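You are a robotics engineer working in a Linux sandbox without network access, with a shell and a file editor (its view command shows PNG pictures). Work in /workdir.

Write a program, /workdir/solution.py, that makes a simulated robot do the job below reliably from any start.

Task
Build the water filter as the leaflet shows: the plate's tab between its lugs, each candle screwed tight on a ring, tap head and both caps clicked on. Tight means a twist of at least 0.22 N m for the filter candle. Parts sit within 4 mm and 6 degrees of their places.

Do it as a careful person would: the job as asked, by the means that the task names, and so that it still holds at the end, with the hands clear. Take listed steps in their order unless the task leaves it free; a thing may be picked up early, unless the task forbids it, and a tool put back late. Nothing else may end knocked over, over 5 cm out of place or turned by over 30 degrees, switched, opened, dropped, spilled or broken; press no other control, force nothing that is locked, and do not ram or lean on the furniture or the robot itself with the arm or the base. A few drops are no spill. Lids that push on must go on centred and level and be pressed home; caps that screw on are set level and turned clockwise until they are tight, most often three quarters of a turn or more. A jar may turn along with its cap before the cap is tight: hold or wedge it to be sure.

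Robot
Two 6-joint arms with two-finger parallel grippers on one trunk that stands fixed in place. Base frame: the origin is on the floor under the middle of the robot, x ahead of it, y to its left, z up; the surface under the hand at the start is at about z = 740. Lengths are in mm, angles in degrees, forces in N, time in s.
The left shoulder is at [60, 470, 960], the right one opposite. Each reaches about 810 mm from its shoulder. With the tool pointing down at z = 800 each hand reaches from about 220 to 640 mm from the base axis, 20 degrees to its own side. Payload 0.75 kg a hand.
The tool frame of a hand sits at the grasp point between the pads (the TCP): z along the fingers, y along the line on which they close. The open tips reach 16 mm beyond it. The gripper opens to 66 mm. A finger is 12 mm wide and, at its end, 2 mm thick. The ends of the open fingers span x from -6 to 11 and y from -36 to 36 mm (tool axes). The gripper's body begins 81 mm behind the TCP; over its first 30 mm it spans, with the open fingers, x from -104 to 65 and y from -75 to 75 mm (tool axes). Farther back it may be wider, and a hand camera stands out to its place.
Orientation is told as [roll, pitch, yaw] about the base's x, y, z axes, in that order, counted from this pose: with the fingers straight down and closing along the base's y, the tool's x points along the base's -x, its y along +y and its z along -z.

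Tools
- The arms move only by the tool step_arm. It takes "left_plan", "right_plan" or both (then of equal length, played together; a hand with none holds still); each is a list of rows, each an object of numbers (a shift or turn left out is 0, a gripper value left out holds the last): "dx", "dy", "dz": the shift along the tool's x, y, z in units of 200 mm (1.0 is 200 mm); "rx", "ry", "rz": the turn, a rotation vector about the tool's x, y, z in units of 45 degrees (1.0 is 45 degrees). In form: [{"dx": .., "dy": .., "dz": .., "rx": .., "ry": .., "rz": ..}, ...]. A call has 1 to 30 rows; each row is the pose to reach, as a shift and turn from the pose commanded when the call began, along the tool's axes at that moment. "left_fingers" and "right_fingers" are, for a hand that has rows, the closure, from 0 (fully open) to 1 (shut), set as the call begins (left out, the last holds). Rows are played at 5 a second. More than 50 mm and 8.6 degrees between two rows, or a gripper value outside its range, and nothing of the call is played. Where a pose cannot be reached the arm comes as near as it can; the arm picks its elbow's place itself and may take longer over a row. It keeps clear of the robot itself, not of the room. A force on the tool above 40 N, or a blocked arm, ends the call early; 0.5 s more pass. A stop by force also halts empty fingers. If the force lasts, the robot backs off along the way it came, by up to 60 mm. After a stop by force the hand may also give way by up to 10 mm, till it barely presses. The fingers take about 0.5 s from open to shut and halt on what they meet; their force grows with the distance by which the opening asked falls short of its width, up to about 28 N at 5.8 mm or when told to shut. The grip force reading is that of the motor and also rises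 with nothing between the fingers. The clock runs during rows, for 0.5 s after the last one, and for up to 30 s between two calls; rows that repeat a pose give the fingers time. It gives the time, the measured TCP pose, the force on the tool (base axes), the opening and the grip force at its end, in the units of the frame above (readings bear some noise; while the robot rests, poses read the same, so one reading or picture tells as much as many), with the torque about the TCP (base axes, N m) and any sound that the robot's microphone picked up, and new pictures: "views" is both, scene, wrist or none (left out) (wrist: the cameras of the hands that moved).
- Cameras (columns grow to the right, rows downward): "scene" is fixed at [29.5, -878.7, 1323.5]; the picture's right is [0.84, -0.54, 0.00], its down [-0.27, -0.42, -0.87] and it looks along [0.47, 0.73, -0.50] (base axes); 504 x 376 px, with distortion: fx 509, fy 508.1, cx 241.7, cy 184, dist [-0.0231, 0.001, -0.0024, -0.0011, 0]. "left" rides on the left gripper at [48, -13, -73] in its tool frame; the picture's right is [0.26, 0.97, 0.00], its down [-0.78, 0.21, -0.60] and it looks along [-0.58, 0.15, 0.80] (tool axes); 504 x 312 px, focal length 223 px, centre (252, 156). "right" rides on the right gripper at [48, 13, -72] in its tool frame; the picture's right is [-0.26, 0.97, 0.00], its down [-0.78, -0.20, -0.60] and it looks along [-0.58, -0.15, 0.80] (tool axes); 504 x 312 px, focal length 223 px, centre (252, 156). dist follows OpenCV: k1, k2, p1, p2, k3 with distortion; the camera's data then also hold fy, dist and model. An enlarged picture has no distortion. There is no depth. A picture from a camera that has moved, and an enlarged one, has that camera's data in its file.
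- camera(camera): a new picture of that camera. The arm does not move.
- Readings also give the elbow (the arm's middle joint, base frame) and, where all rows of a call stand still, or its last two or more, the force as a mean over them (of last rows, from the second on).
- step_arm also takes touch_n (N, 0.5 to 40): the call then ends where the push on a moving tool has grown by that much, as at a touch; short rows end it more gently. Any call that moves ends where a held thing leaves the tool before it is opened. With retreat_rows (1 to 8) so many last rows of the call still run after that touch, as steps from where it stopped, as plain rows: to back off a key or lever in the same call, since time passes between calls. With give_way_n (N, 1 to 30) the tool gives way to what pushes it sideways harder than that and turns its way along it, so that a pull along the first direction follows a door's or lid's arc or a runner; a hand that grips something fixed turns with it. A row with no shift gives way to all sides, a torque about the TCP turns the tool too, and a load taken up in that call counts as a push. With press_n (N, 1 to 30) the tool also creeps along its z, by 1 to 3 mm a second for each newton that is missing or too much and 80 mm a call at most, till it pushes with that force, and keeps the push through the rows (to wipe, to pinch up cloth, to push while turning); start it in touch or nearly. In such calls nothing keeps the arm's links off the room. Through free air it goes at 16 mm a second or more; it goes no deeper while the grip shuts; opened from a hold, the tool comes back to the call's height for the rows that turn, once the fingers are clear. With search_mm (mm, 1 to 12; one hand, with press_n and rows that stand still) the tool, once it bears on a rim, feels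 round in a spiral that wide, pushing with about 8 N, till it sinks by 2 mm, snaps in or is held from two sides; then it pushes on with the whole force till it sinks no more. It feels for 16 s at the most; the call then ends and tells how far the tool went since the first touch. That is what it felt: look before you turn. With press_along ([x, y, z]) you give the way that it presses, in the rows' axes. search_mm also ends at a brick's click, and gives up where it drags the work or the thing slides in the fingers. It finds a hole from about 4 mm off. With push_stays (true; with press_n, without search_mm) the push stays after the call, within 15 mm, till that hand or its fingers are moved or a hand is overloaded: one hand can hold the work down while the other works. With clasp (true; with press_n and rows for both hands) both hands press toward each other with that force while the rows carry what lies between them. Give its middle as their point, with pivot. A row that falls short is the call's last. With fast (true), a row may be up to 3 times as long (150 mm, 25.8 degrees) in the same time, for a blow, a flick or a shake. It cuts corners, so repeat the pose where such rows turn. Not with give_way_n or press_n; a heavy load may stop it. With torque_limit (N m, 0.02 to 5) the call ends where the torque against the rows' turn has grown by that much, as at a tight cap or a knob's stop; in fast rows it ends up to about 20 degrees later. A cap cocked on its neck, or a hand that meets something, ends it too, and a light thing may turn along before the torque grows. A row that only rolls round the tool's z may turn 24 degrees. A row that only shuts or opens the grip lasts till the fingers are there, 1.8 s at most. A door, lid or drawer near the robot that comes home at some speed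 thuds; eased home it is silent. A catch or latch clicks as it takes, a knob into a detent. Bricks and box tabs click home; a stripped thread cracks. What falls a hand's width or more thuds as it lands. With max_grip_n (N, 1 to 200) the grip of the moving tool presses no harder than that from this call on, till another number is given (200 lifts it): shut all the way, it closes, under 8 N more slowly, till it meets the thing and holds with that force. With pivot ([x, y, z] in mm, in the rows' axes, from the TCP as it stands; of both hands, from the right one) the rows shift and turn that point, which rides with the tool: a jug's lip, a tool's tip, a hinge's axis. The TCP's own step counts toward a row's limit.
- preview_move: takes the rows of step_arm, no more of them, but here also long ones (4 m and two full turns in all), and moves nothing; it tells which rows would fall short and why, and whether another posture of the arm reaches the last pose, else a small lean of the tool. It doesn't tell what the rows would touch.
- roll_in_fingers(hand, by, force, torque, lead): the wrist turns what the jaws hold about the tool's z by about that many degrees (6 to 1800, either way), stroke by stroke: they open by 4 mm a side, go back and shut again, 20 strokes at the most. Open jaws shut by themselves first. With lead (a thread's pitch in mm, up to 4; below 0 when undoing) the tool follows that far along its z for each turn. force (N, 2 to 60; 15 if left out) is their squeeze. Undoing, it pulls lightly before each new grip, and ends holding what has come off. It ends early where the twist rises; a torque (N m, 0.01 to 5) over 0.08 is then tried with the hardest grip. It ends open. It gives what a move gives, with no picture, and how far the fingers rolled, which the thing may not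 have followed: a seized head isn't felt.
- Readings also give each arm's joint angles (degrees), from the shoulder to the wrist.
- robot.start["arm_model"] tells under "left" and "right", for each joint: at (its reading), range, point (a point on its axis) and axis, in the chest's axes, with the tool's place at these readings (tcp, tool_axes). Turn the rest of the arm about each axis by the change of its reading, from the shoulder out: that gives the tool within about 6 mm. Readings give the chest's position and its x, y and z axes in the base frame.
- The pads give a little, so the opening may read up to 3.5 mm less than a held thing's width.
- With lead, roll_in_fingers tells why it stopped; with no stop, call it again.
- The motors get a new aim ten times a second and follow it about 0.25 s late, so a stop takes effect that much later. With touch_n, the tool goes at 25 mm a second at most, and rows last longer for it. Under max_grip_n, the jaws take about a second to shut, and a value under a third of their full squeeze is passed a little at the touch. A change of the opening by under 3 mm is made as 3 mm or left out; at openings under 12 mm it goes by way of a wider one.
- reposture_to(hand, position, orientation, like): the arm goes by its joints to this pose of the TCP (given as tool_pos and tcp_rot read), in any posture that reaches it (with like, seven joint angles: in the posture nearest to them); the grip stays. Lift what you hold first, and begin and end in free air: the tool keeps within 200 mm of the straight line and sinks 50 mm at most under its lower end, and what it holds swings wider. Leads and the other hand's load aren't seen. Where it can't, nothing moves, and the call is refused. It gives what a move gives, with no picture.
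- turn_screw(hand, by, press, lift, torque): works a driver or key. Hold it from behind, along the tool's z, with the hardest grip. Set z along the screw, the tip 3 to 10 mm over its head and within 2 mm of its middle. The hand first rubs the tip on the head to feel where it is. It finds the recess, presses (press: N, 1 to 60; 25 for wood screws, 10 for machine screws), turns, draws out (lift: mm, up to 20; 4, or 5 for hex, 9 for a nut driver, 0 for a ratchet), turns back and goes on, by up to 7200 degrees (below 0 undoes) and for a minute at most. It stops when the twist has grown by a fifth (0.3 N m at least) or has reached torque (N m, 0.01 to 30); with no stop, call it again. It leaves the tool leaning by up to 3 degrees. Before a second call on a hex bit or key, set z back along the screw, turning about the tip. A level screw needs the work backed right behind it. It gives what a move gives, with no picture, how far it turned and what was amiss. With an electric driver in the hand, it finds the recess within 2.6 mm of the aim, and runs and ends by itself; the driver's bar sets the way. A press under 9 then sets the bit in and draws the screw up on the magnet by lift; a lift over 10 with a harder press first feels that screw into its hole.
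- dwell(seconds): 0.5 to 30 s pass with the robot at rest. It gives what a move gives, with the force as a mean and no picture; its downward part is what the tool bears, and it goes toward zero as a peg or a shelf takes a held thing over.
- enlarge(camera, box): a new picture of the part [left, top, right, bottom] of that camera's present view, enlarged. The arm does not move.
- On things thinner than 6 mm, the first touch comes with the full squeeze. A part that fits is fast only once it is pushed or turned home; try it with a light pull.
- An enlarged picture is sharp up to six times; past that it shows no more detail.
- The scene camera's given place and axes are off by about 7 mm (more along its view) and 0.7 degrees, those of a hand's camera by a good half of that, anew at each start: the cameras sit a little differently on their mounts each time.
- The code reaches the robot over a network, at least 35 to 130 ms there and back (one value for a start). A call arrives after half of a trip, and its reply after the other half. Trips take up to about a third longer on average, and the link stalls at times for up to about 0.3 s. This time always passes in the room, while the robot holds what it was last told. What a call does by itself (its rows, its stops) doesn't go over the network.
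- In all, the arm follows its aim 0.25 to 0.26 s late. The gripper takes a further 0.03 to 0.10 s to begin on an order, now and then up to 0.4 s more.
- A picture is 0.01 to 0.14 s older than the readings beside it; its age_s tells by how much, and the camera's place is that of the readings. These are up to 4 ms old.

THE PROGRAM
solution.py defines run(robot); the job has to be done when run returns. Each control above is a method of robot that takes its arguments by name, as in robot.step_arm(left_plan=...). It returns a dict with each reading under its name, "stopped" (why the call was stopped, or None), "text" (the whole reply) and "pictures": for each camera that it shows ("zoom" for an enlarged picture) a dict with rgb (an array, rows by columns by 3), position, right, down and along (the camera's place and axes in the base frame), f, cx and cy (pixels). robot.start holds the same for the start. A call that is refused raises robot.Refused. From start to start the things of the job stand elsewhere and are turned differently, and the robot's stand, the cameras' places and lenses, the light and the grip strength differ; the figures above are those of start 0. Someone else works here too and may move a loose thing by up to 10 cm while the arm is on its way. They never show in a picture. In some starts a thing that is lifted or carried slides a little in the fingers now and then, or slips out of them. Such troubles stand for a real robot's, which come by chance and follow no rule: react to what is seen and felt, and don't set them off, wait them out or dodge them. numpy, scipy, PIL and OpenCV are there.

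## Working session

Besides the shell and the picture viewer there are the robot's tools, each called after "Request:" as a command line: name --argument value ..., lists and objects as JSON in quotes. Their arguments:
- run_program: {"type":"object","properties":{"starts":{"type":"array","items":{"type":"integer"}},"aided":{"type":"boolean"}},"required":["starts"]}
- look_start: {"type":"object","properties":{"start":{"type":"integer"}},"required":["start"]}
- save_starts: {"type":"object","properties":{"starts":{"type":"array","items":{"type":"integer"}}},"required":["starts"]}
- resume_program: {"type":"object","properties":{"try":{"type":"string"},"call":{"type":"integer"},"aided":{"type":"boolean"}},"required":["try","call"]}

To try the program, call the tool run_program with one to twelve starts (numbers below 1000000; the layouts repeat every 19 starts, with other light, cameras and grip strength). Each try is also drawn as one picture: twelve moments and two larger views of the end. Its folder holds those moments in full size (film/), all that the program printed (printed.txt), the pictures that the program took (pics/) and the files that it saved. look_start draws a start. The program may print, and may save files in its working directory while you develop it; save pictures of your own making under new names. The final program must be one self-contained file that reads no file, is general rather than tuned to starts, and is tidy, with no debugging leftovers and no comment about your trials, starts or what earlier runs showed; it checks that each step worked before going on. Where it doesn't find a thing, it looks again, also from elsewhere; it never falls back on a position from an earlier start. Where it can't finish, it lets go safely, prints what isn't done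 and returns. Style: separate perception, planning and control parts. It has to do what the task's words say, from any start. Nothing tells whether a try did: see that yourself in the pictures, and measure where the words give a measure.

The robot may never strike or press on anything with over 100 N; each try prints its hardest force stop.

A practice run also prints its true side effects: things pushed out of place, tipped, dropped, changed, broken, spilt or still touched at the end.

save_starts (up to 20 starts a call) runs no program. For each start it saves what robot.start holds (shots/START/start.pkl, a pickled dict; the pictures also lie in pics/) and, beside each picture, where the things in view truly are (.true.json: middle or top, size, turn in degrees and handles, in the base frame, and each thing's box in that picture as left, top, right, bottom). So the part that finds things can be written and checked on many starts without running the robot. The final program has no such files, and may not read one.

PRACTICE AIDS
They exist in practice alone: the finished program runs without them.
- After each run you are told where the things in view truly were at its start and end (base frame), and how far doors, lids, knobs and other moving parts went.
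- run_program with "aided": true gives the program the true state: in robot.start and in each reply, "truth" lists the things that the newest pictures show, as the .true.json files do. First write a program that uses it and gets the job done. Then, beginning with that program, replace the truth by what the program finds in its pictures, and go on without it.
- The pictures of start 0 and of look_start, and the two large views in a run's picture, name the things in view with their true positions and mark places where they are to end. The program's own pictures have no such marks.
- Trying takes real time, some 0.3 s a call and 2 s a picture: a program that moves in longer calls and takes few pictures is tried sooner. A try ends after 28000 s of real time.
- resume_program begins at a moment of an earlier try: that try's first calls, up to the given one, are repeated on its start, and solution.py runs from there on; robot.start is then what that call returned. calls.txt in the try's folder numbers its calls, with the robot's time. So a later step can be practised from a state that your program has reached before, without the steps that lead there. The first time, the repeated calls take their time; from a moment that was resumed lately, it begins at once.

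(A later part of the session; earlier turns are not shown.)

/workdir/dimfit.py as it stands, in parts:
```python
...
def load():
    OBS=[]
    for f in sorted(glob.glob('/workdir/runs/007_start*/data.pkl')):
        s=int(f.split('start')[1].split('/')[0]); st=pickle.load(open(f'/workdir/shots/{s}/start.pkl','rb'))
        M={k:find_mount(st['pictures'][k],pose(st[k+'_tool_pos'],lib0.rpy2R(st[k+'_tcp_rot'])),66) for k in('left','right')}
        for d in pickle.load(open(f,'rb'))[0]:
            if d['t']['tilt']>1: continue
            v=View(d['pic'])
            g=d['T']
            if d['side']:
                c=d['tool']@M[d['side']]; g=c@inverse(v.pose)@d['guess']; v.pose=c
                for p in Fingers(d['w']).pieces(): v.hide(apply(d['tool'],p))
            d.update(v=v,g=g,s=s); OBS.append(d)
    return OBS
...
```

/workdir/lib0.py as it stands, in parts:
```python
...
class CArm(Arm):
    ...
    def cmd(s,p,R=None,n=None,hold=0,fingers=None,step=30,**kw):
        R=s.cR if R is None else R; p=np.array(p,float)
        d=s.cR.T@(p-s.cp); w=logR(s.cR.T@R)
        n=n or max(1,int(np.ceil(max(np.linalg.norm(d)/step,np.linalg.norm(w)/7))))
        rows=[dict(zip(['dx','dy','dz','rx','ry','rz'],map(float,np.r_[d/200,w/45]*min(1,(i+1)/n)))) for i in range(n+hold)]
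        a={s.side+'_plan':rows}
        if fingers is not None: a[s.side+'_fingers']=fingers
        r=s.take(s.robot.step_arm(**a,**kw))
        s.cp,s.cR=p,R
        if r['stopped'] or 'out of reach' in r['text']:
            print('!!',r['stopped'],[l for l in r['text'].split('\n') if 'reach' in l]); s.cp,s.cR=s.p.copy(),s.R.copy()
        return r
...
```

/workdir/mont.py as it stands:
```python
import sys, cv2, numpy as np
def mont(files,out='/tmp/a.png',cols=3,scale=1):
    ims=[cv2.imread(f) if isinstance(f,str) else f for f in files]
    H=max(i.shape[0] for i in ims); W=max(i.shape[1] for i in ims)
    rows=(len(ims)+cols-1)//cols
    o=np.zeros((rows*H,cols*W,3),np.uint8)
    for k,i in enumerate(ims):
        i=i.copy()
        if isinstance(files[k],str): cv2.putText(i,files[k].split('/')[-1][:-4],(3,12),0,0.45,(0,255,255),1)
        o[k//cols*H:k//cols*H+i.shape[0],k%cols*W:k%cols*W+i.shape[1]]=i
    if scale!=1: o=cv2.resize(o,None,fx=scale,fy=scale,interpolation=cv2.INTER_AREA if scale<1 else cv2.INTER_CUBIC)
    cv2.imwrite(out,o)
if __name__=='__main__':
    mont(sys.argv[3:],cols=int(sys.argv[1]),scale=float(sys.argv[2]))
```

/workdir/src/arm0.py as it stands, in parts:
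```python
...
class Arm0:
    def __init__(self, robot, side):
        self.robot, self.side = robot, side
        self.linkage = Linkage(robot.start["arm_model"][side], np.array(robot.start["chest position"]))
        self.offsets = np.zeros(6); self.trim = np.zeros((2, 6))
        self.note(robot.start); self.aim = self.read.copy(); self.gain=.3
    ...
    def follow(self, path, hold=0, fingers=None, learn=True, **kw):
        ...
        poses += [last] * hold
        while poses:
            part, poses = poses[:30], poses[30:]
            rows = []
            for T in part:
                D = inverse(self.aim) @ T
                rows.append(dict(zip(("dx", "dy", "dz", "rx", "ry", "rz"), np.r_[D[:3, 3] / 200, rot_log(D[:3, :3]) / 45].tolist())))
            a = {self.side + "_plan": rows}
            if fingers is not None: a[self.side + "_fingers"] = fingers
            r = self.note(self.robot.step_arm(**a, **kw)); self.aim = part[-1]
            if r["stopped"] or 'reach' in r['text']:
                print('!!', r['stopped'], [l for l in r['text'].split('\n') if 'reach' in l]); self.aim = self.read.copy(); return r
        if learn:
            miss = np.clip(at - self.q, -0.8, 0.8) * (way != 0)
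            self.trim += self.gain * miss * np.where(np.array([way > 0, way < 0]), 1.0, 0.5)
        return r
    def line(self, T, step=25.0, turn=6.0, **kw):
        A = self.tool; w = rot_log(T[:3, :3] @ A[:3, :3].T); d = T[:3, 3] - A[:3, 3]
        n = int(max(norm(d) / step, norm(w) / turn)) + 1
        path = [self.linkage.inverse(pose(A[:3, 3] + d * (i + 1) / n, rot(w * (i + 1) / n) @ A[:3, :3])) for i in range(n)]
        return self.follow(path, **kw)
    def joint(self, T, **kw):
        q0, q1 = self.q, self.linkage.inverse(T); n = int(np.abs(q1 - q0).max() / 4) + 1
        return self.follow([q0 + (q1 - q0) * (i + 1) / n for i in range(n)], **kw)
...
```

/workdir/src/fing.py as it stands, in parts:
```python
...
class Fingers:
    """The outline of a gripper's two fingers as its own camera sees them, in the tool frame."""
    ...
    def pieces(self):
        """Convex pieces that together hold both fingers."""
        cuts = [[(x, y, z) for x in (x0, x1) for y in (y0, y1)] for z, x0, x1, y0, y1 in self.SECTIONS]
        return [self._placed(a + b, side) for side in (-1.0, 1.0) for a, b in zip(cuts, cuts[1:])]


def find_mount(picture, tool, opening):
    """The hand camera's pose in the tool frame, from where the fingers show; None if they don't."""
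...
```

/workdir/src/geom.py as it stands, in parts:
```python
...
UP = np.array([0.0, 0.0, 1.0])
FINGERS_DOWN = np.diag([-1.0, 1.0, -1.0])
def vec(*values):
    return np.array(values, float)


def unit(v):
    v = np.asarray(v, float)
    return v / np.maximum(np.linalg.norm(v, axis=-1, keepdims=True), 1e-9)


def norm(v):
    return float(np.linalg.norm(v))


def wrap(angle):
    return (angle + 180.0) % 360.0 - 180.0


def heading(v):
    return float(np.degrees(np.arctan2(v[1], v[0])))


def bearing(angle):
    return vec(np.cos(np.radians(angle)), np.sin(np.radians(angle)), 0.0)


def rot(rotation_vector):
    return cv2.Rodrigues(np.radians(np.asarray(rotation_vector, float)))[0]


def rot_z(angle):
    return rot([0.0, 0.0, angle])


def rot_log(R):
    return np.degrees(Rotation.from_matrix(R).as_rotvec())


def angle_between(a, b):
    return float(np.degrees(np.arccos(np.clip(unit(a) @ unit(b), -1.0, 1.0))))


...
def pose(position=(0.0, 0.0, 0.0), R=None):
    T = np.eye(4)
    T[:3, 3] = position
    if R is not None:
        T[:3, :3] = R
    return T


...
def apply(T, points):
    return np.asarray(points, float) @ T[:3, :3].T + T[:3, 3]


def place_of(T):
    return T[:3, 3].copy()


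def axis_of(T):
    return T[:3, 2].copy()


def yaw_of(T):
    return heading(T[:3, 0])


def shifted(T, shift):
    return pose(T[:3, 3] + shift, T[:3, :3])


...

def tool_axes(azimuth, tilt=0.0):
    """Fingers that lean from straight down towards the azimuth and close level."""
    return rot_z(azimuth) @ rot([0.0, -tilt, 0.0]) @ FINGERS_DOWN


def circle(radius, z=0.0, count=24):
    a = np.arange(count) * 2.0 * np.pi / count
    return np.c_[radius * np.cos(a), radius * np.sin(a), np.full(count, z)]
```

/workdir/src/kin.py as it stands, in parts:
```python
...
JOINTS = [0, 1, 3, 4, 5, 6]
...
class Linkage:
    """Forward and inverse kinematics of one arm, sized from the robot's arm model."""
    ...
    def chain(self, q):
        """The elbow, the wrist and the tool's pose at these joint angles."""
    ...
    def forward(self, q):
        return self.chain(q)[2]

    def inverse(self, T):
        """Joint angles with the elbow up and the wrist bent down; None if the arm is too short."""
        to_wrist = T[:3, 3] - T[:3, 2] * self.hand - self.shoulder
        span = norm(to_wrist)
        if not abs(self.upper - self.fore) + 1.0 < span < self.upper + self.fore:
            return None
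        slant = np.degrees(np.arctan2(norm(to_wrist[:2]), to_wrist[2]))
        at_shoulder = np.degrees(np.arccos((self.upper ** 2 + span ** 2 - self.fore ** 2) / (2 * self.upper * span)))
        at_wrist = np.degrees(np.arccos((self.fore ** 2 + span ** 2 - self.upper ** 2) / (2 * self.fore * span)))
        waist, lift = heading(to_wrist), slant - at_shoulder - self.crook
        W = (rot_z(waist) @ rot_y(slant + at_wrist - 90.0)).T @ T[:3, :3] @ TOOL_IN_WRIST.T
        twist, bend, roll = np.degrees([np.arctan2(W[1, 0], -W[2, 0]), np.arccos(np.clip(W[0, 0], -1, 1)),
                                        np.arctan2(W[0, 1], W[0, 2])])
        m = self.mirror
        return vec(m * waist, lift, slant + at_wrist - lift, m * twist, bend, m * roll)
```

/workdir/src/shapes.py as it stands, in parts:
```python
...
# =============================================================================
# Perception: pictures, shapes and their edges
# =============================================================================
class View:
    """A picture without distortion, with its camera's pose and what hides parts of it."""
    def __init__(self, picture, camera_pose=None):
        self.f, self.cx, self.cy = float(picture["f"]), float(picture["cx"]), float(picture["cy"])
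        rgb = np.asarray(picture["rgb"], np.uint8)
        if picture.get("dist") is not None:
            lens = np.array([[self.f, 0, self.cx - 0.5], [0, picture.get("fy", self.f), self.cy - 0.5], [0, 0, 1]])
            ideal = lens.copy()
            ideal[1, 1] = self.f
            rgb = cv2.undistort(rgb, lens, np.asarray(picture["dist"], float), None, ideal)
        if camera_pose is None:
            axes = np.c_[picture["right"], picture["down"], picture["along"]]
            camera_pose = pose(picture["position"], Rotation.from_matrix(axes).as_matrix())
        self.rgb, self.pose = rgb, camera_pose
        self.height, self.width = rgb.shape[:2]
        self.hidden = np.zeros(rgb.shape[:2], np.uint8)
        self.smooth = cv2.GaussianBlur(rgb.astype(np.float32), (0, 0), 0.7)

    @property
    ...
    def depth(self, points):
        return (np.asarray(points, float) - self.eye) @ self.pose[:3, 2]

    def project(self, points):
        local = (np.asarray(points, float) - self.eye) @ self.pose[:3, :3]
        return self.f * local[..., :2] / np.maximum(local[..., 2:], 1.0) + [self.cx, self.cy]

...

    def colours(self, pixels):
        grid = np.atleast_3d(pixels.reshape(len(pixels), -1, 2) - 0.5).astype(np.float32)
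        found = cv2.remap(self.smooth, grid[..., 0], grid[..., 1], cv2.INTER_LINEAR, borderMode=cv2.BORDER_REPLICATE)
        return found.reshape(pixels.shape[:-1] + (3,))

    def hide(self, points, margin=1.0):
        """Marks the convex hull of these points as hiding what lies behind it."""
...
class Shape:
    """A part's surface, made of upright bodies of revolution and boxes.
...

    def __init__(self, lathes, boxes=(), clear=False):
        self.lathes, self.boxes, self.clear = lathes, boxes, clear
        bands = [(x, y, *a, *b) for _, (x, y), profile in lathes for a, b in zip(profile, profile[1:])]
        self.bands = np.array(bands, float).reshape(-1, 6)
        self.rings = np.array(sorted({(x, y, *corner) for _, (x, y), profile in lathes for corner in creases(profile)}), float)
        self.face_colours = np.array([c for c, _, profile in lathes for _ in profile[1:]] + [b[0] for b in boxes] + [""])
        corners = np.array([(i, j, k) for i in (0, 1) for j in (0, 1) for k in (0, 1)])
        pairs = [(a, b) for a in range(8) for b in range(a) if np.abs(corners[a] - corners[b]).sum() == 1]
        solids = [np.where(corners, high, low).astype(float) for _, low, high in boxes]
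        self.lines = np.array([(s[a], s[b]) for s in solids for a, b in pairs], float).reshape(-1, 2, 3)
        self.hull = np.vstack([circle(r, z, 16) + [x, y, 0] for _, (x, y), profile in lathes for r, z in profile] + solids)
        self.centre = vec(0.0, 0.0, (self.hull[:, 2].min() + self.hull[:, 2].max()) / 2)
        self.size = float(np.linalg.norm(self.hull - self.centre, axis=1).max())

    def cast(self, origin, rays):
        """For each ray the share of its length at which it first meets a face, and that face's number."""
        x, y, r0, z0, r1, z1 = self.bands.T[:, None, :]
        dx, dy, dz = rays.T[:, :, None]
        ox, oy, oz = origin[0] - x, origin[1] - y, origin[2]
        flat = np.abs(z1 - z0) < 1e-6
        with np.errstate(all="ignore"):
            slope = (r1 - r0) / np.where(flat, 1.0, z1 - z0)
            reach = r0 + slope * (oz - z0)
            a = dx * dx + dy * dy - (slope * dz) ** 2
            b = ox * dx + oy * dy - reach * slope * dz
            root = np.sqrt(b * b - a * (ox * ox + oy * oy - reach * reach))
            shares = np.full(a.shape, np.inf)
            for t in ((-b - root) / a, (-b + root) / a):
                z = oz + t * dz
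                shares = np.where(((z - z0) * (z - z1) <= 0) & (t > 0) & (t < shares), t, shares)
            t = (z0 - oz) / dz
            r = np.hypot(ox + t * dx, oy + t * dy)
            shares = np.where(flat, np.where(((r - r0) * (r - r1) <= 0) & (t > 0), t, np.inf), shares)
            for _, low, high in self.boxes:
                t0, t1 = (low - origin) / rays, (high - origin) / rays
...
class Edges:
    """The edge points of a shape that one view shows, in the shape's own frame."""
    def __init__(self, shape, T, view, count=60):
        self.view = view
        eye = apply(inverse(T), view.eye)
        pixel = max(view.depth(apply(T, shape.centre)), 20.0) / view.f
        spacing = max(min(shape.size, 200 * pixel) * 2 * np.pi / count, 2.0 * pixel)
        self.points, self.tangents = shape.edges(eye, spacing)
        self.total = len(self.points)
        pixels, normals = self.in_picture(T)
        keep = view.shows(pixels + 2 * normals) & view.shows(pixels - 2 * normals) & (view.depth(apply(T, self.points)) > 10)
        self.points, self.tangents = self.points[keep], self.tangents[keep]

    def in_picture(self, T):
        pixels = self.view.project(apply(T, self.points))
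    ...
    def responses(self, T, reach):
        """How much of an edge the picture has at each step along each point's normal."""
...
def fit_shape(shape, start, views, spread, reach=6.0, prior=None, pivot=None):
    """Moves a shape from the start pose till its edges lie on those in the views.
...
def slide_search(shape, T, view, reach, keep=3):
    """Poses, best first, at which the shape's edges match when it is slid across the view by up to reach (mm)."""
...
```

```bash
cd /workdir && python3 - <<'E'
import re
s=open('src/shapes.py').read()
s=s.replace('''        self.hidden = np.zeros(rgb.shape[:2], np.uint8)
''','''        self.hidden = np.zeros(rgb.shape[:2], np.uint8)
        self.blockers, self.maps = [], {}
''')
s=s.replace('''        self.size = float(np.linalg.norm(self.hull - self.centre, axis=1).max())
''','''        self.size = float(np.linalg.norm(self.hull - self.centre, axis=1).max())
        self.skin = self._skin(max(8.0, self.size / 6))

    def _skin(self, spacing):
        points = [self.lines.reshape(-1, 3), self.lines.mean(1)]
        for x, y, r0, z0, r1, z1 in self.bands:
            for share in np.linspace(0.0, 1.0, int(np.hypot(r1 - r0, z1 - z0) / spacing) + 2):
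                r, z = r0 + share * (r1 - r0), z0 + share * (z1 - z0)
                points.append(circle(r, z, int(2 * np.pi * r / spacing) + 1) + [x, y, 0])
        points = np.vstack(points)
        return points[np.unique(np.round(points / spacing * 1.5), axis=0, return_index=True)[1]]

    def distance(self, points):
        """How far each point is from the surface."""
        x, y, r0, z0, r1, z1 = self.bands.T[:, None, :]
        r, z = np.hypot(points[:, :1] - x, points[:, 1:2] - y) - r0, points[:, 2:] - z0
        share = np.clip((r * (r1 - r0) + z * (z1 - z0)) / ((r1 - r0) ** 2 + (z1 - z0) ** 2), 0.0, 1.0)
        nearest = np.hypot(r - share * (r1 - r0), z - share * (z1 - z0)).min(1, initial=np.inf)
        for _, low, high in self.boxes:
            nearest = np.minimum(nearest, np.linalg.norm(points - np.clip(points, low, high), axis=1))
        return nearest
''')
s=s.replace("def __init__(self, lathes, boxes=(), clear=False):","def __init__(self, lathes=(), boxes=(), clear=False):")
s=s.replace('''        self.points, self.tangents = self.points[keep], self.tangents[keep]

    def in_picture''','''        keep &= view.sees(apply(T, self.points))
        self.points, self.tangents = self.points[keep], self.tangents[keep]

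    def in_picture''')
s=s.replace('''    def colours(self, pixels):''','''    def sees(self, points):
        """Which points no other known thing stands in front of."""
        free = np.ones(len(points), bool)
        for shape, T in self.blockers:
            to_local = inverse(T)
            eye = apply(to_local, self.eye)
            rays = apply(to_local, points) - eye
            near = np.linalg.norm(np.cross(unit(rays), shape.centre - eye), axis=1) < shape.size
            if near.any() and not shape.clear:
                free[near] &= (1.0 - shape.cast(eye, rays[near])[0]) * np.linalg.norm(rays[near], axis=1) < 2.0
        return free

    def colours(self, pixels):''')
open('src/shapes.py','w').write(s)

k=open('src/kin.py').read()
k=k.replace('''    def inverse(self, T):''','''    def jacobian(self, q):
        """The TCP's shift (mm) and the tool's turn (degrees) for a degree of each joint."""
        T = self.forward(q)
        moved = [self.forward(q + step) for step in np.eye(6) * 0.01]
        return np.array([difference(X, T) for X in moved]).T / 0.01

    def inverse(self, T):''')
open('src/kin.py','w').write(k)
g=open('src/geom.py').read()
g=g.replace('''def tool_axes(''','''def difference(A, B):
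    """The shift and the turn, along the base axes, that take pose B to pose A."""
    return np.r_[A[:3, 3] - B[:3, 3], rot_log(A[:3, :3] @ B[:3, :3].T)]


def between(A, B, step, turn):
    """Even steps from pose A, which is left out, to pose B."""
    d = difference(B, A)
    count = int(max(norm(d[:3]) / step, norm(d[3:]) / turn)) + 1
    return [pose(A[:3, 3] + d[:3] * k / count, rot(d[3:] * k / count) @ A[:3, :3]) for k in range(1, count + 1)]


def tool_axes(''')
open('src/geom.py','w').write(g)
E
cat > src/parts.py <<'E'
from shapes import *

# =============================================================================
# The parts. Each part's frame has z = 0 at its foot; +x points to the tank's tap and the plate's tab.
# =============================================================================

TABLE_TOP, BOARD_TOP = 740.0, 752.0
BOARD_HALF = vec(170.0, 420.0)
SOCKET = vec(127.6, 0.0, 0.0)
STUDS = [bearing(a) * 46.0 for a in (60.0, 180.0, 300.0)]
STUD_PROFILE = [(5.9, 17.2), (5.9, 34.5), (5.2, 35.5), (5.2, 37.2), (0.0, 37.2)]

SHAPES = {
    "board": Shape(boxes=[("black", (*-BOARD_HALF, TABLE_TOP - BOARD_TOP), (*BOARD_HALF, 0.0))]),
    "tank": Shape(
        [("white", (0, 0), [(88.7, 3), (82, 72)]),
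         ("blue", (0, 0), [(82, 72), (82, 78.8)]),
         ("white", (0, 0), [(82, 78.8), (82, 185), (78.6, 185), (78.6, 79), (0, 79)]),
         ("white", SOCKET[:2], [(5.6, 67), (6.6, 80), (12.9, 91), (12.9, 125.4), (9.5, 125.4), (9.5, 111), (0, 111)]),
         ("white", SOCKET[:2], [(31.3, 5.2), (31.3, 14.3), (0, 14.3)])],
        [("blue", (80, -20.2, 171.5), (99.7, 20.2, 182.9)), ("blue", (87.7, -20.2, 182.9), (99.7, -13.8, 192.7)),
         ("blue", (87.7, 13.8, 182.9), (99.7, 20.2, 192.7)), ("white", (80, -39, 2), (164.5, 39, 5.2))]),
    "plate": Shape(
        [("blue", (0, 0), [(0, 0), (76, 0), (77, 9.6), (86, 9.6), (86, 25.7), (84.4, 25.7), (83, 17.2), (6.7, 17.2),
                           (6.7, 54), (5, 57), (0, 57)])]
        + [("white", stud[:2], STUD_PROFILE) for stud in STUDS],
        [("blue", (84, -11.7, 9.8), (103.7, 11.7, 16.3))]),
    "ring": Shape([("red", (0, 0), [(7.2, 0), (17, 0), (17, 4.6), (7.2, 4.6), (7.2, 0)])]),
    "barrel": Shape([("glass", (0, 0), [(78.5, 2), (82, 2), (82, 133), (78.5, 133)])], clear=True),
    "lid": Shape([("white", (0, 0), [(76, 0), (76, 8.4), (85, 8.4), (85, 13), (27.8, 13), (27.8, 29), (24.7, 29), (24.7, 7.4)])]),
    "strainer": Shape([("steel", (0, 0), [(0, 0), (21, 0), (23.4, 3), (23.4, 28), (28.2, 28), (28.2, 31.6), (23.5, 31.6),
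                                          (23.5, 42), (20.4, 42), (20.4, 2), (0, 2)])]),
    "candle": Shape([("white", (0, 0), [(6.5, 0), (24.5, 0), (24.5, 16.1), (23.9, 16.1)]),
                     ("beige", (0, 0), [(23.9, 16.1), (23.9, 86.8), (20.4, 97.2), (10, 101.8), (0, 103)])]),
    "dust cap": Shape([("blue", (0, 0), [(0, 0.4), (28, 0.4), (28, 11.7), (26, 16), (0, 16)])]),
    "tap head": Shape([("blue", (0, 0), [(0, 12.7), (14.7, 12.7), (14.7, 22.9), (11.5, 28), (0, 28)])]),
    "vent cap": Shape([("grey", (0, 0), [(0, 0), (11, 0), (11, 13.1), (8, 18), (0, 18)])]),
}
E
cat > src/arm.py <<'E'
from kin import *
from fing import *

# =============================================================================
# Control: one arm
# =============================================================================

FULL_OPENING = 66.0
JOINT_STIFFNESS = vec(1.5, 1.5, 1.5, 0.5, 0.5, 0.3)


class Setback(Exception):
    """A step went wrong in a way that a new look and a new try may mend."""


def angles_to_axes(angles):
    return Rotation.from_euler("xyz", angles, degrees=True).as_matrix() @ FINGERS_DOWN


def axes_to_angles(R):
    return Rotation.from_matrix(R @ FINGERS_DOWN).as_euler("xyz", degrees=True)


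class Arm:
    """One arm. Poses are the true ones: the joint readings corrected by the calibrated offsets."""

    def __init__(self, robot, side):
        self.robot, self.side = robot, side
        self.linkage = Linkage(robot.start["arm_model"][side], np.array(robot.start["chest position"]))
        self.offsets, self.trim = np.zeros(6), np.zeros((2, 6))
        self.held, self.in_hand, self.sounds = None, None, []
        self._note(robot.start)
        self.aim, self.aim_known = self.read, False
        picture = robot.start["pictures"][side]
        self.lens = View(picture)
        self.given_mount = inverse(self.read) @ self.lens.pose
        found = find_mount(picture, self.read, self.opening)
        self.mount = self.given_mount if found is None else found

    def _note(self, reply):
        self.reply = reply
        self.read = pose(reply[self.side + "_tool_pos"], angles_to_axes(reply[self.side + "_tcp_rot"]))
        solved = self.linkage.inverse(self.read)
        self.readings = np.array(reply[self.side + "_joint angles"])[JOINTS] if solved is None else solved
        self.opening = reply[self.side + "_grip_width"]
        self.force = np.array(reply[self.side + "_contact_force"])
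        self.moment = np.array(reply[self.side + "_moment"])
        return reply

    @property
    def joints(self):
        return self.readings + self.offsets

    @property
    def tool(self):
        return self.linkage.forward(self.joints)

    def _lags(self, q):
        """How far each joint's command has to lead the joint, when it rises and when it falls."""
        load = norm((self.linkage.chain(q)[1] - self.linkage.shoulder)[:2]) / 400.0
        return self.trim + [[0.2, 0.7 - load, 0.1, 0.15, 0.3, 0.2], [-0.15, 0.5 - 2.7 * load, -0.8, -0.13, -0.25, -0.15]]

    def _lose_aim(self):
        self.aim = self.linkage.forward(self.readings + self._lags(self.joints).mean(0))
        self.aim_known = False

    def fix_aim(self):
        """Gives the arm an absolute command, so that the relative rows start from a known pose. Needs free air."""
        if not self.aim_known:
            aim = self.aim
            self._note(self.robot.reposture_to(hand=self.side, position=place_of(aim).tolist(),
                                               orientation=axes_to_angles(aim[:3, :3]).tolist()))
            self.aim_known = True

    def _play(self, commands, **options):
        """Plays joint commands as rows; returns why they were stopped, if they were."""
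        poses = [self.aim]
        for command in commands:
            poses += between(poses[-1], self.linkage.forward(command), 48.0, 8.3)
        for first in range(1, len(poses), 30):
            steps = [inverse(self.aim) @ T for T in poses[first:first + 30]]
            rows = [dict(zip(("dx", "dy", "dz", "rx", "ry", "rz"), np.r_[T[:3, 3] / 200, rot_log(T[:3, :3]) / 45].tolist()))
                    for T in steps]
            reply = self._note(self.robot.step_arm(**{self.side + "_plan": rows}, **options))
            self.aim = self.aim @ steps[-1]
            if reply["stopped"] or "reach" in reply["text"]:
                self._lose_aim()
                return reply["stopped"] or "out of reach"
        return None

    def follow(self, path, learn=True, **options):
        """Goes along a joint path, with each command led by what friction and weight will take from it."""
        at, way, commands = self.joints, np.zeros(6), []
        for q in path:
            moving = np.abs(q - at) > 0.05
            way = np.where(moving, np.sign(q - at), way)
            rising, falling = self._lags(q)
            lead = (rising + falling + way * (rising - falling)) / 2 - self.offsets
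            if not commands and len(path) > 1:
                commands.append(at + lead)
            at = np.where(moving, q, at)
            commands.append(at + lead)
        stopped = self._play(commands, **options)
        if stopped:
            raise Setback(f"the {self.side} arm stopped: {stopped}")
        if learn:
            miss = np.clip(at - self.joints, -0.8, 0.8) * np.abs(way)
            self.trim += 0.3 * miss * np.where([way > 0, way < 0], 1.0, 0.5)

    def glide(self, T, step=25.0, **options):
        """Goes to a pose on a straight line."""
        path = [self.linkage.inverse(X) for X in between(self.tool, T, step, 6.0)]
        if any(q is None for q in path):
            raise Setback(f"a pose is beyond the {self.side} arm's reach")
        self.follow(path, **options)

    def settle(self, T, within=0.6, tries=5):
        for _ in range(tries):
            miss = difference(T, self.tool)
            if norm(miss[:3] * [1.0, 1.0, 0.4]) < within and norm(miss[3:]) < within:
                break
            self.glide(T)

    def _work_fingers(self, closure, **options):
        still = {self.side + "_plan": [{"dx": 0.0}] * 2, self.side + "_fingers": float(closure)}
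        if self._note(self.robot.step_arm(**still, **options))["stopped"]:
            self._lose_aim()

    def open(self, width=FULL_OPENING):
        self._work_fingers(1.0 - min(width, FULL_OPENING) / FULL_OPENING, max_grip_n=200)

    def shut(self, force=200):
        self._work_fingers(1.0, max_grip_n=force)

    def photograph(self, box=None):
        """A view from the hand's camera, enlarged to a box if one is given, with the fingers masked."""
        if box is None:
            picture = self.robot.camera(camera=self.side)["pictures"][self.side]
        else:
            picture = self.robot.enlarge(camera=self.side, box=[float(v) for v in box])["pictures"]["zoom"]
        view = View(picture)
        self.read = view.pose @ inverse(self.given_mount)
        solved = self.linkage.inverse(self.read)
        self.readings = self.readings if solved is None else solved
        view.pose = self.tool @ self.mount
        for piece in Fingers(self.opening).pieces():
            view.hide(apply(self.tool, piece), 0.8)
        return view

    def frame(self, points, margin):
        """A view enlarged to these points with a margin (mm) round them."""
        lens = self.lens
        lens.pose = self.tool @ self.mount
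        return self.photograph(box_round(lens, points, margin))


def box_round(view, points, margin):
    """The box of the view's own proportions that holds the points; None if that is about the whole view."""
    size = vec(view.width, view.height)
    pixels = np.clip(view.project(points), 0.0, size)
    border = margin * view.f / max(float(np.median(view.depth(points))), 30.0)
    low, high = pixels.min(0) - border, pixels.max(0) + border
    share = max(((high - low) / size).max(), 1.0 / 6.0)
    if share > 0.9:
        return None
    corner = np.clip((low + high - size * share) / 2, 0.0, size * (1.0 - share))
    return np.r_[corner, corner + size * share]
E
cat > src/calib.py <<'E'
from scipy.optimize import least_squares
from geom import *

# =============================================================================
# Perception: calibrating the joints
# =============================================================================

OFFSET_SPREAD = vec(1.0, 1.0, 1.2, 2.0, 2.0, 3.0)
MODEL_ERROR = vec(1.2, 1.2, 1.2, 0.35, 0.35, 0.35)


class Calibration:
    """Finds the joints' offsets from sightings of parts that stand upright at a known height."""

    def __init__(self, arms):
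        self.arms, self.sightings, self.marks = list(arms), [], []

    def new_mark(self, shape, T, height):
        self.marks.append((shape, height, vec(T[0, 3], T[1, 3], yaw_of(T))))
        return len(self.marks) - 1

    def pose_of(self, mark, values=None):
        x, y, yaw = self.marks[mark][2] if values is None else values
        return pose([x, y, self.marks[mark][1]], rot_z(yaw))

    def add(self, arm, mark, fit):
        to_centre = pose(self.marks[mark][0].centre)
        weight = np.linalg.cholesky(np.linalg.inv(np.linalg.inv(fit.information) + np.diag(MODEL_ERROR ** 2))).T
        self.sightings.append((self.arms.index(arm), arm.readings, inverse(arm.tool) @ fit.pose @ to_centre, mark, weight))

    def _misses(self, unknowns):
        offsets, places = unknowns[:12].reshape(2, 6), unknowns[12:].reshape(-1, 3)
        misses = [(offsets / OFFSET_SPREAD).ravel(), (places - [mark[2] for mark in self.marks]).ravel() / 100.0]
        for k, readings, seen, mark, weight in self.sightings:
            expected = self.pose_of(mark, places[mark]) @ pose(self.marks[mark][0].centre)
            miss = weight @ difference(self.arms[k].linkage.forward(readings + offsets[k]) @ seen, expected)
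            misses.append(miss / (1.0 + miss @ miss / 25.0) ** 0.25)
        return np.concatenate(misses)

    def solve(self):
        start = np.concatenate([arm.offsets for arm in self.arms] + [mark[2] for mark in self.marks])
        unknowns = least_squares(self._misses, start, diff_step=1e-5, max_nfev=8, x_scale="jac").x
        for arm, offsets in zip(self.arms, unknowns[:12].reshape(2, 6)):
            arm.offsets = offsets
        self.marks = [(*mark[:2], place) for mark, place in zip(self.marks, unknowns[12:].reshape(-1, 3))]
E
cat > src/room.py <<'E'
from parts import *
from arm import *

# =============================================================================
# Planning: what is in the way
# =============================================================================

# Balls (x, y, z, radius) that cover a finger, y counted from its pad, and the rest of the hand, in the tool frame.
FINGER_BALLS = np.array([(x, y, z, r) for xs, y, z, r in [
    ((1, 6.5), 1, 14.2, 2.3), ((0, 7), 2.3, 8, 3.2), ((-3, 3, 9), 3.5, 1, 4), ((-5, 2, 9), 6, -8, 6),
    ((-7, 1, 9), 9, -19, 8), ((-8, 9), 12, -32, 11), ((-10, 4, 17), 14, -48, 13), ((-8, 12), 14, -68, 14)] for x in xs])
HAND_BALLS = np.array([(x, y, -98, 19) for x in (-15, 15) for y in (-60, -30, 0, 30, 60)] + [
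    (0, 0, -125, 38), (0, 0, -160, 36), (0, 0, -200, 38), (48, -12, -78, 18), (48, 12, -78, 18), (35, 0, -95, 18),
    (-80, 0, -120, 32), (-50, 0, -135, 24)], float)
FOREARM_RADIUS = 38.0

# Furniture: the robot's own stand in the base frame, the leaflet and the wall behind the board in the board's frame.
ROBOT_STAND = Shape(boxes=[("", (-200, -600, 0), (205, 600, 825))])
BACKGROUND = Shape(boxes=[("", (205, 30, -12), (400, 400, 230)), ("", (310, -1000, -12), (500, 1000, 800))])


class Part:
    def __init__(self, kind, T):
        self.kind, self.shape, self.pose = kind, SHAPES[kind], T
        self.fitted = False

    @property
    def centre(self):
        return apply(self.pose, self.shape.centre)

    @property
    def lean(self):
        return angle_between(axis_of(self.pose), UP)


class Room:
    """What is known to stand on the table."""

    def __init__(self, board):
        self.board, self.parts, self.fixtures = board, [], []

    def of_kind(self, kind):
        return [part for part in self.parts if part.kind == kind]

    def ground(self, points, margin=0.0):
        """The height of the board or the table under each point."""
        on_board = (np.abs(apply(inverse(self.board), points)[..., :2]) < BOARD_HALF + np.asarray(margin)[..., None]).all(-1)
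        return np.where(on_board, BOARD_TOP, TABLE_TOP)

    def things(self, without=()):
        return [(part.shape, part.pose) for part in self.parts if part not in without] + self.fixtures

    def obstacles(self, without=()):
        return self.things(without) + [(ROBOT_STAND, pose()), (BACKGROUND, self.board)]


def gap_to(obstacles, points, radii, enough=40.0):
    """The smallest gap between some balls and the obstacles, if it is less than enough."""
    for shape, T in obstacles:
        local = apply(inverse(T), points)
        near = np.linalg.norm(local - shape.centre, axis=1) - radii < shape.size + enough
        if near.any():
            enough = min(enough, float((shape.distance(local[near]) - radii[near]).min()))
    return enough


def arm_balls(arm, q, opening):
    """Centres and radii of the balls that cover the fingers, the hand and the forearm, in that order."""
    elbow, wrist, tool = arm.linkage.chain(q)
    finger = FINGER_BALLS + [0.0, opening / 2, 0.0, 0.0]
    hand = np.vstack([finger, finger * [1, -1, 1, 1], HAND_BALLS])
    forearm = np.linspace(wrist, elbow, 8)[1:]
    return np.vstack([apply(tool, hand[:, :3]), forearm]), np.r_[hand[:, 3], np.full(len(forearm), FOREARM_RADIUS)]


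def posture(arm, T):
    """Joint angles for a tool pose, if they are well clear of the joints' ends and of singular postures."""
    q = arm.linkage.inverse(T)
    if q is None:
        return None
    low, high = arm.linkage.limits.T
    inside = ((q - arm.offsets > low + 4.0) & (q - arm.offsets < high - 4.0)).all()
    return q if inside and 28.0 < q[2] < 150.0 and abs(q[3]) < 115.0 and q[4] > 14.0 else None


def free_gap(room, arm, q, opening=None, load=None):
    """The gap that the arm, with a load (shape, pose in the tool frame), has to everything at this posture."""
    points, radii = arm_balls(arm, q, arm.opening if opening is None else opening)
    if load is None and arm.held is not None:
        load = arm.held.shape, arm.in_hand
    if load is not None:
        skin = apply(arm.linkage.forward(q) @ load[1], load[0].skin)
        points, radii = np.vstack([points, skin]), np.r_[radii, np.zeros(len(skin))]
    above = float((points[:, 2] - radii - room.ground(points, radii + 10.0)).min())
    return min(above, gap_to(room.obstacles([arm.held]), points, radii))


def joint_line(a, b, step=4.0):
    count = int(np.abs((b - a) * [1.0, 1.0, 1.0, 0.7, 0.7, 0.55]).max() / step) + 1
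    return list(np.linspace(a, b, count + 1)[1:])


def route(room, arm, goal):
    """A joint path from the arm's posture to the goal that keeps as clear as its two ends allow."""
    start = arm.joints
    ends = [(place_of(arm.linkage.forward(q)), min(free_gap(room, arm, q) - 2.0, 28.0)) for q in (start, goal)]

    def clear(a, b):
        for q in joint_line(a, b, 2.0):
            tcp = place_of(arm.linkage.forward(q))
            if free_gap(room, arm, q) < min([28.0] + [gap + 0.1 * norm(tcp - end) for end, gap in ends]):
                return False
        return True

    def ways_out(q):
        """Paths that lift the tool from a posture, higher and higher, drawn in to the shoulder where they must."""
        path, T = [q], arm.linkage.forward(q)
        inward = unit((arm.linkage.shoulder - place_of(T)) * [1.0, 1.0, 0.0])
        yield path
        for _ in range(14):
            for shift in (UP * 30.0, UP * 25.0 + inward * 15.0, UP * 15.0 + inward * 25.0):
                higher = posture(arm, shifted(T, shift))
                if higher is not None and clear(path[-1], higher):
                    path, T = path + [higher], shifted(T, shift)
                    break
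            else:
                return
            yield path

    if clear(start, goal):
        return joint_line(start, goal)
    pairs = [(a, b) for b in ways_out(goal) for a in [list(ways_out(start))]][0][0] if False else None
    outs, ins = list(ways_out(start)), list(ways_out(goal))

    def height(path):
        return arm.linkage.forward(path[-1])[2, 3]

    levels = np.arange(min(height(outs[0]), height(ins[0])) + 30.0, max(height(outs[-1]), height(ins[-1])) + 30.0, 30.0)
    tried = set()
    for level in levels:
        out, into = (min(paths, key=lambda path: abs(height(path) - level)) for paths in (outs, ins))
        if (len(out), len(into)) not in tried:
            tried.add((len(out), len(into)))
            if clear(out[-1], into[-1]):
                return out[1:] + joint_line(out[-1], into[-1]) + into[-2::-1]
    rng = np.random.default_rng(0)
    for _ in range(60):
        via = (outs[-1][-1] + ins[-1][-1]) / 2 + rng.normal(size=6) * [15, 15, 15, 5, 10, 5] + [0, -15, 0, 0, 0, 0]
        if posture(arm, arm.linkage.forward(via)) is not None and clear(outs[-1][-1], via) and clear(via, ins[-1][-1]):
            return outs[-1][1:] + joint_line(outs[-1][-1], via) + joint_line(via, ins[-1][-1]) + ins[-1][-2::-1]
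    raise Setback(f"the {arm.side} arm has no free way")


def look_pose(arm, target, distance, R):
    """The tool pose with these axes whose camera has the target at that distance, just short of the fingertips."""
    eye = place_of(arm.mount)
    sight = unit(vec(0.0, 0.0, 62.0) - eye)
    return pose(target - R @ (eye + sight * distance), R)


def find_look(room, arm, target, distance, wish=(0.0, 10.0, 0.0)):
    """A free posture that looks at the target, as near as may be to the wished side, tilt and roll."""
    ahead = heading(target - arm.linkage.shoulder)
    options = [(side, tilt, wish[2] * share, far) for side in (-40, -20, 0, 20, 40) for tilt in range(-20, 61, 10)
               for share in (1.0, 0.5) for far in (1.0, 1.3, 1.7, 2.2)]
    options.sort(key=lambda o: abs(o[0] - wish[0]) / 2 + abs(o[1] - wish[1]) + abs(o[2] - wish[2]) / 3 + 50 * (o[3] - 1))
    for side, tilt, roll, far in options:
        q = posture(arm, look_pose(arm, target, distance * far, tool_axes(ahead + side, tilt) @ rot_z(roll)))
        if q is not None and free_gap(room, arm, q) > 30.0:
            return q
    raise Setback(f"the {arm.side} arm finds no place to look from")
E
sed -i '/pairs = \[(a, b) for b in ways_out/d' src/room.py
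cat > src/dev.py <<'E'
import sys; sys.path[:0]=['/workdir','/workdir/src']
import pickle, time, json
from parts import *
from mont import mont
np.set_printoptions(precision=1,suppress=True,linewidth=200)
NAMES={'filter tank':'tank','candle plate':'plate','sealing ring':'ring','filter barrel':'barrel','filter lid':'lid','strainer cup':'strainer','filter candle':'candle','dust cap':'dust cap','tap head':'tap head','vent cap':'vent cap','black work board':'board'}
HEIGHT={'tank':193,'plate':57,'ring':5,'barrel':135,'lid':29,'strainer':42,'candle':103,'dust cap':16,'tap head':28,'vent cap':18,'board':28}
def true_pose(t):
    n=NAMES[t['name']]; R=rot_z(t['yaw']-90); c=np.array(t['centre'])
    if n=='board': return pose([c[0],c[1],752],rot_z(t['yaw']+90))
    off={'tank':38.5,'plate':9}.get(n,0)
    p=c-R[:,0]*off; p[2]=t['foot_top_z'][0]
    return pose(p,R)
def draw(view,items,scale=1):
    im=cv2.resize(view.rgb[...,::-1].copy(),None,fx=scale,fy=scale,interpolation=cv2.INTER_CUBIC if scale>=1 else cv2.INTER_AREA)
    h=cv2.resize(view.hidden,None,fx=scale,fy=scale,interpolation=cv2.INTER_NEAREST)
    cv2.drawContours(im,cv2.findContours(h,cv2.RETR_LIST,cv2.CHAIN_APPROX_NONE)[0],-1,(255,0,255),1)
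    for shape,T in items:
        e=Edges(shape,T,view)
        if len(e.points)<3: continue
        px,n,off,st=e.responses(T,3); w=(st*np.exp(-.5*(off/.9)**2)).max(1)
        for p,ww in zip(px*scale,w):
            cv2.circle(im,(int((p[0]-.5)*16),int((p[1]-.5)*16)),14,(0,255,0) if ww>.4 else (0,0,255),-1,cv2.LINE_AA,4)
    return im
def show(T): return f"[{T[0,3]:.1f} {T[1,3]:.1f} {T[2,3]:.1f} lean {angle_between(T[:3,2],UP):.1f} yaw {yaw_of(T):.1f}]"
E
cat > solution.py <<'E'
import sys; sys.path[:0]=['/workdir/src']
from dev import *
from room import *
from calib import *
N=[0]
def measure(room,arm,part,slack,spread):
    view=arm.frame(apply(part.pose,part.shape.hull),slack); view.blockers=room.things([part])
    fit=max([fit_shape(part.shape,T,[view],spread) for T in slide_search(part.shape,part.pose,view,slack)],key=lambda f:f.score)
    N[0]+=1; cv2.imwrite(f'm{N[0]:03d}.png',draw(view,[(part.shape,fit.pose)]))
    return fit
def go(room,arm,q):
    arm.fix_aim(); arm.follow(route(room,arm,q))
def run(robot):
    truth=robot.start['truth']
    room=Room(true_pose([t for t in truth if 'board' in t['name']][0]))
    room.parts=[Part(NAMES[t['name']],true_pose(t)) for t in truth if t['name'] in NAMES and 'board' not in t['name']]
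    L,R=Arm(robot,'left'),Arm(robot,'right'); cal=Calibration([L,R]); tank=room.of_kind('tank')[0]; T0=tank.pose.copy()
    mark=cal.new_mark(tank.shape,tank.pose,752.)
    go(room,L,posture(L,pose([330,470,1080],tool_axes(0))))
    for wish,dist in (((0,10,0),330),((-30,20,70),300),((30,30,-70),300),((0,40,0),380),((20,10,130),330),((-20,10,-130),330)):
        go(room,R,find_look(room,R,apply(tank.pose,[30,0,120]),dist,wish))
        fit=measure(room,R,tank,40 if not cal.sightings else 25,[30,30,30,5,5,8])
        cal.add(R,mark,fit); cal.solve(); tank.pose=cal.pose_of(mark)
        print(wish,'%.2f %.2f'%(fit.score,fit.share),show(fit.pose),R.offsets,show(tank.pose),show(T0))
    # stiffness: press on the green table / the wood strip
    R.shut(); LOG=[]
    for p,tilt in ((apply(room.board,[-100,-490,-12]),0),(apply(room.board,[-100,-640,-12]),0)):
        az=heading(p-R.linkage.shoulder); T=pose(p+[0,0,16.4],tool_axes(az,tilt))
        go(room,R,posture(R,shifted(T,[0,0,40])))
        for d in (10,5,0,-5,-10,-15): R.glide(shifted(T,[0,0,d]),step=4,learn=d>5); print(d,R.tool[2,3]-16.4,R.force)
        q0=R.joints; base=R.linkage.inverse(R.aim); rng=np.random.default_rng(0)
        for k in range(16):
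            dq=np.array([0,rng.uniform(1,6),rng.uniform(0,3),0,0,0])+rng.normal(size=6)*[.5,0,0,.5,.7,0]
            s=R._play([base+dq]*3); LOG.append((R.linkage.inverse(R.aim),R.readings,R.force,R.moment,s))
        R.glide(shifted(T,[0,0,60]),learn=False)
    pickle.dump((LOG,robot.start['arm_model'],robot.start['chest position']),open('data.pkl','wb'))
    R.open(30); print('opening',R.opening)
    # tank
    best=None
    for a in range(0,360,10):
        if abs(wrap(a))<30: continue
        for s in (90,-90):
            for tilt in (0,10,20,30,40,50,55):
                Rt=tool_axes(a+s,tilt); G=pose(bearing(a)*80.3+[0,0,172]-Rt@[3,0,16.4-16],Rt); T=tank.pose@G
                qs=[posture(R,shifted(T,d)) for d in ([0,0,0],[0,0,50],[-40,-40,130])]
                if any(q is None for q in qs): continue
                p,r=arm_balls(R,qs[0],30); g=min(gap_to(room.obstacles([tank]),p,r),gap_to([(tank.shape,tank.pose)],p[42:],r[42:]))
                c=tilt*.3-min(g,20)+abs(qs[0][3])*.1+abs(qs[0][5])*.02
                if best is None or c<best[0]: best=(c,a,s,tilt,g,G,qs[0])
    print(best[:5],best[6]); G=best[5]
    go(room,R,posture(R,shifted(tank.pose@G,[0,0,50])))
    fit=measure(room,R,tank,10,[5,5,5,1,1,3]); print(fit.score,show(fit.pose)); tank.pose=fit.pose
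    T=tank.pose@G; R.glide(T,step=10); R.settle(T); R.shut(); print('grip',R.opening,R.force,R.moment)
    R.held,R.in_hand=tank,inverse(R.tool)@tank.pose
    for h in (15,30,45,45):
        R.glide(shifted(T,[0,0,h]),step=8); tank.pose=R.tool@R.in_hand
        fit=measure(room,R,tank,10,[5,5,5,8,8,5]); print(h,difference(R.tool,T),R.force,R.moment,R.opening,'%.2f'%fit.score,show(fit.pose))
    R.in_hand=inverse(R.tool)@fit.pose
    goal=pose(apply(room.board,[-70,-540,-12]),rot_z(yaw_of(T0)))
    print([t for t in robot.camera(camera='scene')['truth'] if 'tank' in t['name']])
    Tg=goal@inverse(R.in_hand); print(R.linkage.inverse(Tg))
    go(room,R,R.linkage.inverse(shifted(Tg,[0,0,45])))
    tank.pose=R.tool@R.in_hand; fit=measure(room,R,tank,10,[5,5,5,8,8,5]); print(R.force,R.moment,R.opening,'%.2f'%fit.score,show(fit.pose),show(tank.pose))
    R.in_hand=inverse(R.tool)@fit.pose; Tg=goal@inverse(R.in_hand)
    for d in (20,5,-10,-25): R.glide(shifted(Tg,[0,0,d]),step=5,learn=d>10); print(d,difference(R.tool,Tg),R.force)
    R.trim*=0; R.follow([R.joints],learn=False); R.open(30); tank.pose=R.tool@R.in_hand; R.held=None; R.glide(shifted(R.tool,[0,0,60]),learn=False)
    go(room,R,find_look(room,R,apply(tank.pose,[30,0,120]),330)); R.open()
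    fit=measure(room,R,tank,20,[15,15,15,5,5,8]); print(fit.score,show(fit.pose))
    print([t for t in robot.camera(camera='right')['truth'] if 'tank' in t['name']])
E
```

```text
(no output)
```

Request:
run_program --starts '[5]' --aided true

```text
start 5: the program crashed; ended at 54 s after 26 calls; force stops 1, the hardest at 47 N; side effects: none; picture: runs/011_start5/film.png
truly, at the start (base frame, mm): filter tank middle [521.0, -23.0, 848.0], turned -90.0 degrees; candle plate middle [560.0, 182.0, 780.0], turned -90.0 degrees; sealing ring middle [435.0, -139.0, 762.0], turned -90.0 degrees; sealing ring middle [436.0, -209.0, 762.0], turned -90.0 degrees; sealing ring middle [436.0, -279.0, 762.0], turned -90.0 degrees; filter barrel middle [571.0, -238.0, 819.0], turned -90.0 degrees; filter lid middle [445.0, 384.0, 766.0], turned 12.0 degrees; strainer cup middle [612.0, 336.0, 773.0], turned 158.0 degrees; filter candle middle [612.0, -393.0, 803.0], turned -90.0 degrees; filter candle middle [517.0, -393.0, 803.0], turned -90.0 degrees; filter candle middle [422.0, -394.0, 803.0], turned -90.0 degrees; dust cap middle [374.0, 161.0, 760.0], turned -90.0 degrees; tap head middle [379.0, 71.0, 766.0], turned -90.0 degrees; vent cap middle [366.0, -174.0, 761.0], turned -90.0 degrees; black work board middle [490.0, -23.0, 754.0], turned -90.0 degrees
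truly, at the end (base frame, mm): filter tank middle [521.0, -23.0, 848.0], turned -90.0 degrees; candle plate middle [560.0, 182.0, 780.0], turned -90.0 degrees; sealing ring middle [435.0, -139.0, 762.0], turned -90.0 degrees; sealing ring middle [436.0, -209.0, 762.0], turned -90.0 degrees; sealing ring middle [436.0, -279.0, 762.0], turned -90.0 degrees; filter barrel middle [571.0, -238.0, 819.0], turned -90.0 degrees; filter lid middle [445.0, 384.0, 766.0], turned 12.0 degrees; strainer cup middle [612.0, 336.0, 773.0], turned 158.0 degrees; filter candle middle [612.0, -393.0, 803.0], turned -90.0 degrees; filter candle middle [517.0, -393.0, 803.0], turned -90.0 degrees; filter candle middle [422.0, -394.0, 803.0], turned -90.0 degrees; dust cap middle [374.0, 161.0, 760.0], turned -90.0 degrees; tap head middle [379.0, 71.0, 766.0], turned -90.0 degrees; vent cap middle [366.0, -174.0, 761.0], turned -90.0 degrees
(0, 10, 0) 0.54 0.84 [576.2 -14.2 764.9 lean 3.6 yaw 175.2] [ 0.  -0.1  0.2 -0.4  3.2 -0.4] [557.1 -37.5 752.0 lean 0.0 yaw 175.6] [559.5 -23.0 752.0 lean 0.0 yaw -180.0]
(-30, 20, 70) 0.57 0.94 [549.6 -33.5 752.6 lean 0.5 yaw 175.8] [-0.  -0.4  0.6  0.4  3.1 -3.2] [548.5 -30.7 752.0 lean 0.0 yaw 178.3] [559.5 -23.0 752.0 lean 0.0 yaw -180.0]
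(30, 30, -70) 0.58 0.85 [541.1 -22.2 749.6 lean 1.6 yaw 179.2] [-0.   0.1  0.3  0.9  2.2 -5.2] [549.9 -18.8 752.0 lean 0.0 yaw -179.6] [559.5 -23.0 752.0 lean 0.0 yaw -180.0]
(0, 40, 0) 0.57 0.84 [552.7 -18.2 753.7 lean 1.1 yaw 179.9] [-0.  -0.1  0.4  0.9  2.3 -5.1] [549.2 -20.4 752.0 lean 0.0 yaw -179.8] [559.5 -23.0 752.0 lean 0.0 yaw -180.0]
(20, 10, 130) 0.55 0.96 [548.3 -24.0 749.0 lean 0.6 yaw -179.8] [-0.  -0.4  0.8  1.1  2.1 -5.5] [547.6 -20.1 752.0 lean 0.0 yaw -179.5] [559.5 -23.0 752.0 lean 0.0 yaw -180.0]
(-20, 10, -130) 0.60 0.93 [544.1 -15.6 750.9 lean 0.7 yaw -178.8] [-0.  -0.3  0.6  1.   2.3 -5.6] [547.4 -19.9 752.0 lean 0.0 yaw -179.3] [559.5 -23.0 752.0 lean 0.0 yaw -180.0]
10 749.5764307313225 [ 3.3 -1.   6. ]
5 744.7545279770239 [-2.6  1.9  6.4]
0 739.8457743474163 [-5.5  2.4  8.6]
-5 739.3497294624835 [-9.1  1.7 23.5]
-10 739.2504475884658 [-12.6   1.8  35.2]
Traceback (most recent call last):
  File "solution.py", line 30, in run
    for d in (10,5,0,-5,-10,-15): R.glide(shifted(T,[0,0,d]),step=4,learn=d>5); print(d,R.tool[2,3]-16.4,R.force)
                                  ~~~~~~~^^^^^^^^^^^^^^^^^^^^^^^^^^^^^^^^^^^^^
  File "/workdir/src/arm.py", line 115, in glide
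    self.follow(path, **options)
    ~~~~~~~~~~~^^^^^^^^^^^^^^^^^
  File "/workdir/src/arm.py", line 105, in follow
    raise Setback(f"the {self.side} arm stopped: {stopped}")
arm.Setback: the right arm stopped: stopped in row 5 (right hand): the force on the tool passed its limit at 47 N (the readings are from after the stop); the commanded pose is now the measured one
```

```bash
cd /workdir && d=$(ls -d runs/*_start5 | tail -1) && cat $d/printed.txt | head -40; python3 mont.py 4 0.8 $d/m0*.png
```

```text
(0, 10, 0) 0.54 0.84 [576.2 -14.2 764.9 lean 3.6 yaw 175.2] [ 0.  -0.1  0.2 -0.4  3.2 -0.4] [557.1 -37.5 752.0 lean 0.0 yaw 175.6] [559.5 -23.0 752.0 lean 0.0 yaw -180.0]
(-30, 20, 70) 0.57 0.94 [549.6 -33.5 752.6 lean 0.5 yaw 175.8] [-0.  -0.4  0.6  0.4  3.1 -3.2] [548.5 -30.7 752.0 lean 0.0 yaw 178.3] [559.5 -23.0 752.0 lean 0.0 yaw -180.0]
(30, 30, -70) 0.58 0.85 [541.1 -22.2 749.6 lean 1.6 yaw 179.2] [-0.   0.1  0.3  0.9  2.2 -5.2] [549.9 -18.8 752.0 lean 0.0 yaw -179.6] [559.5 -23.0 752.0 lean 0.0 yaw -180.0]
(0, 40, 0) 0.57 0.84 [552.7 -18.2 753.7 lean 1.1 yaw 179.9] [-0.  -0.1  0.4  0.9  2.3 -5.1] [549.2 -20.4 752.0 lean 0.0 yaw -179.8] [559.5 -23.0 752.0 lean 0.0 yaw -180.0]
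(20, 10, 130) 0.55 0.96 [548.3 -24.0 749.0 lean 0.6 yaw -179.8] [-0.  -0.4  0.8  1.1  2.1 -5.5] [547.6 -20.1 752.0 lean 0.0 yaw -179.5] [559.5 -23.0 752.0 lean 0.0 yaw -180.0]
(-20, 10, -130) 0.60 0.93 [544.1 -15.6 750.9 lean 0.7 yaw -178.8] [-0.  -0.3  0.6  1.   2.3 -5.6] [547.4 -19.9 752.0 lean 0.0 yaw -179.3] [559.5 -23.0 752.0 lean 0.0 yaw -180.0]
10 749.5764307313225 [ 3.3 -1.   6. ]
5 744.7545279770239 [-2.6  1.9  6.4]
0 739.8457743474163 [-5.5  2.4  8.6]
-5 739.3497294624835 [-9.1  1.7 23.5]
-10 739.2504475884658 [-12.6   1.8  35.2]
Traceback (most recent call last):
  File "solution.py", line 30, in run
    for d in (10,5,0,-5,-10,-15): R.glide(shifted(T,[0,0,d]),step=4,learn=d>5); print(d,R.tool[2,3]-16.4,R.force)
                                  ~~~~~~~^^^^^^^^^^^^^^^^^^^^^^^^^^^^^^^^^^^^^
  File "/workdir/src/arm.py", line 115, in glide
    self.follow(path, **options)
    ~~~~~~~~~~~^^^^^^^^^^^^^^^^^
  File "/workdir/src/arm.py", line 105, in follow
    raise Setback(f"the {self.side} arm stopped: {stopped}")
arm.Setback: the right arm stopped: stopped in row 5 (right hand): the force on the tool passed its limit at 47 N (the readings are from after the stop); the commanded pose is now the measured one
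```

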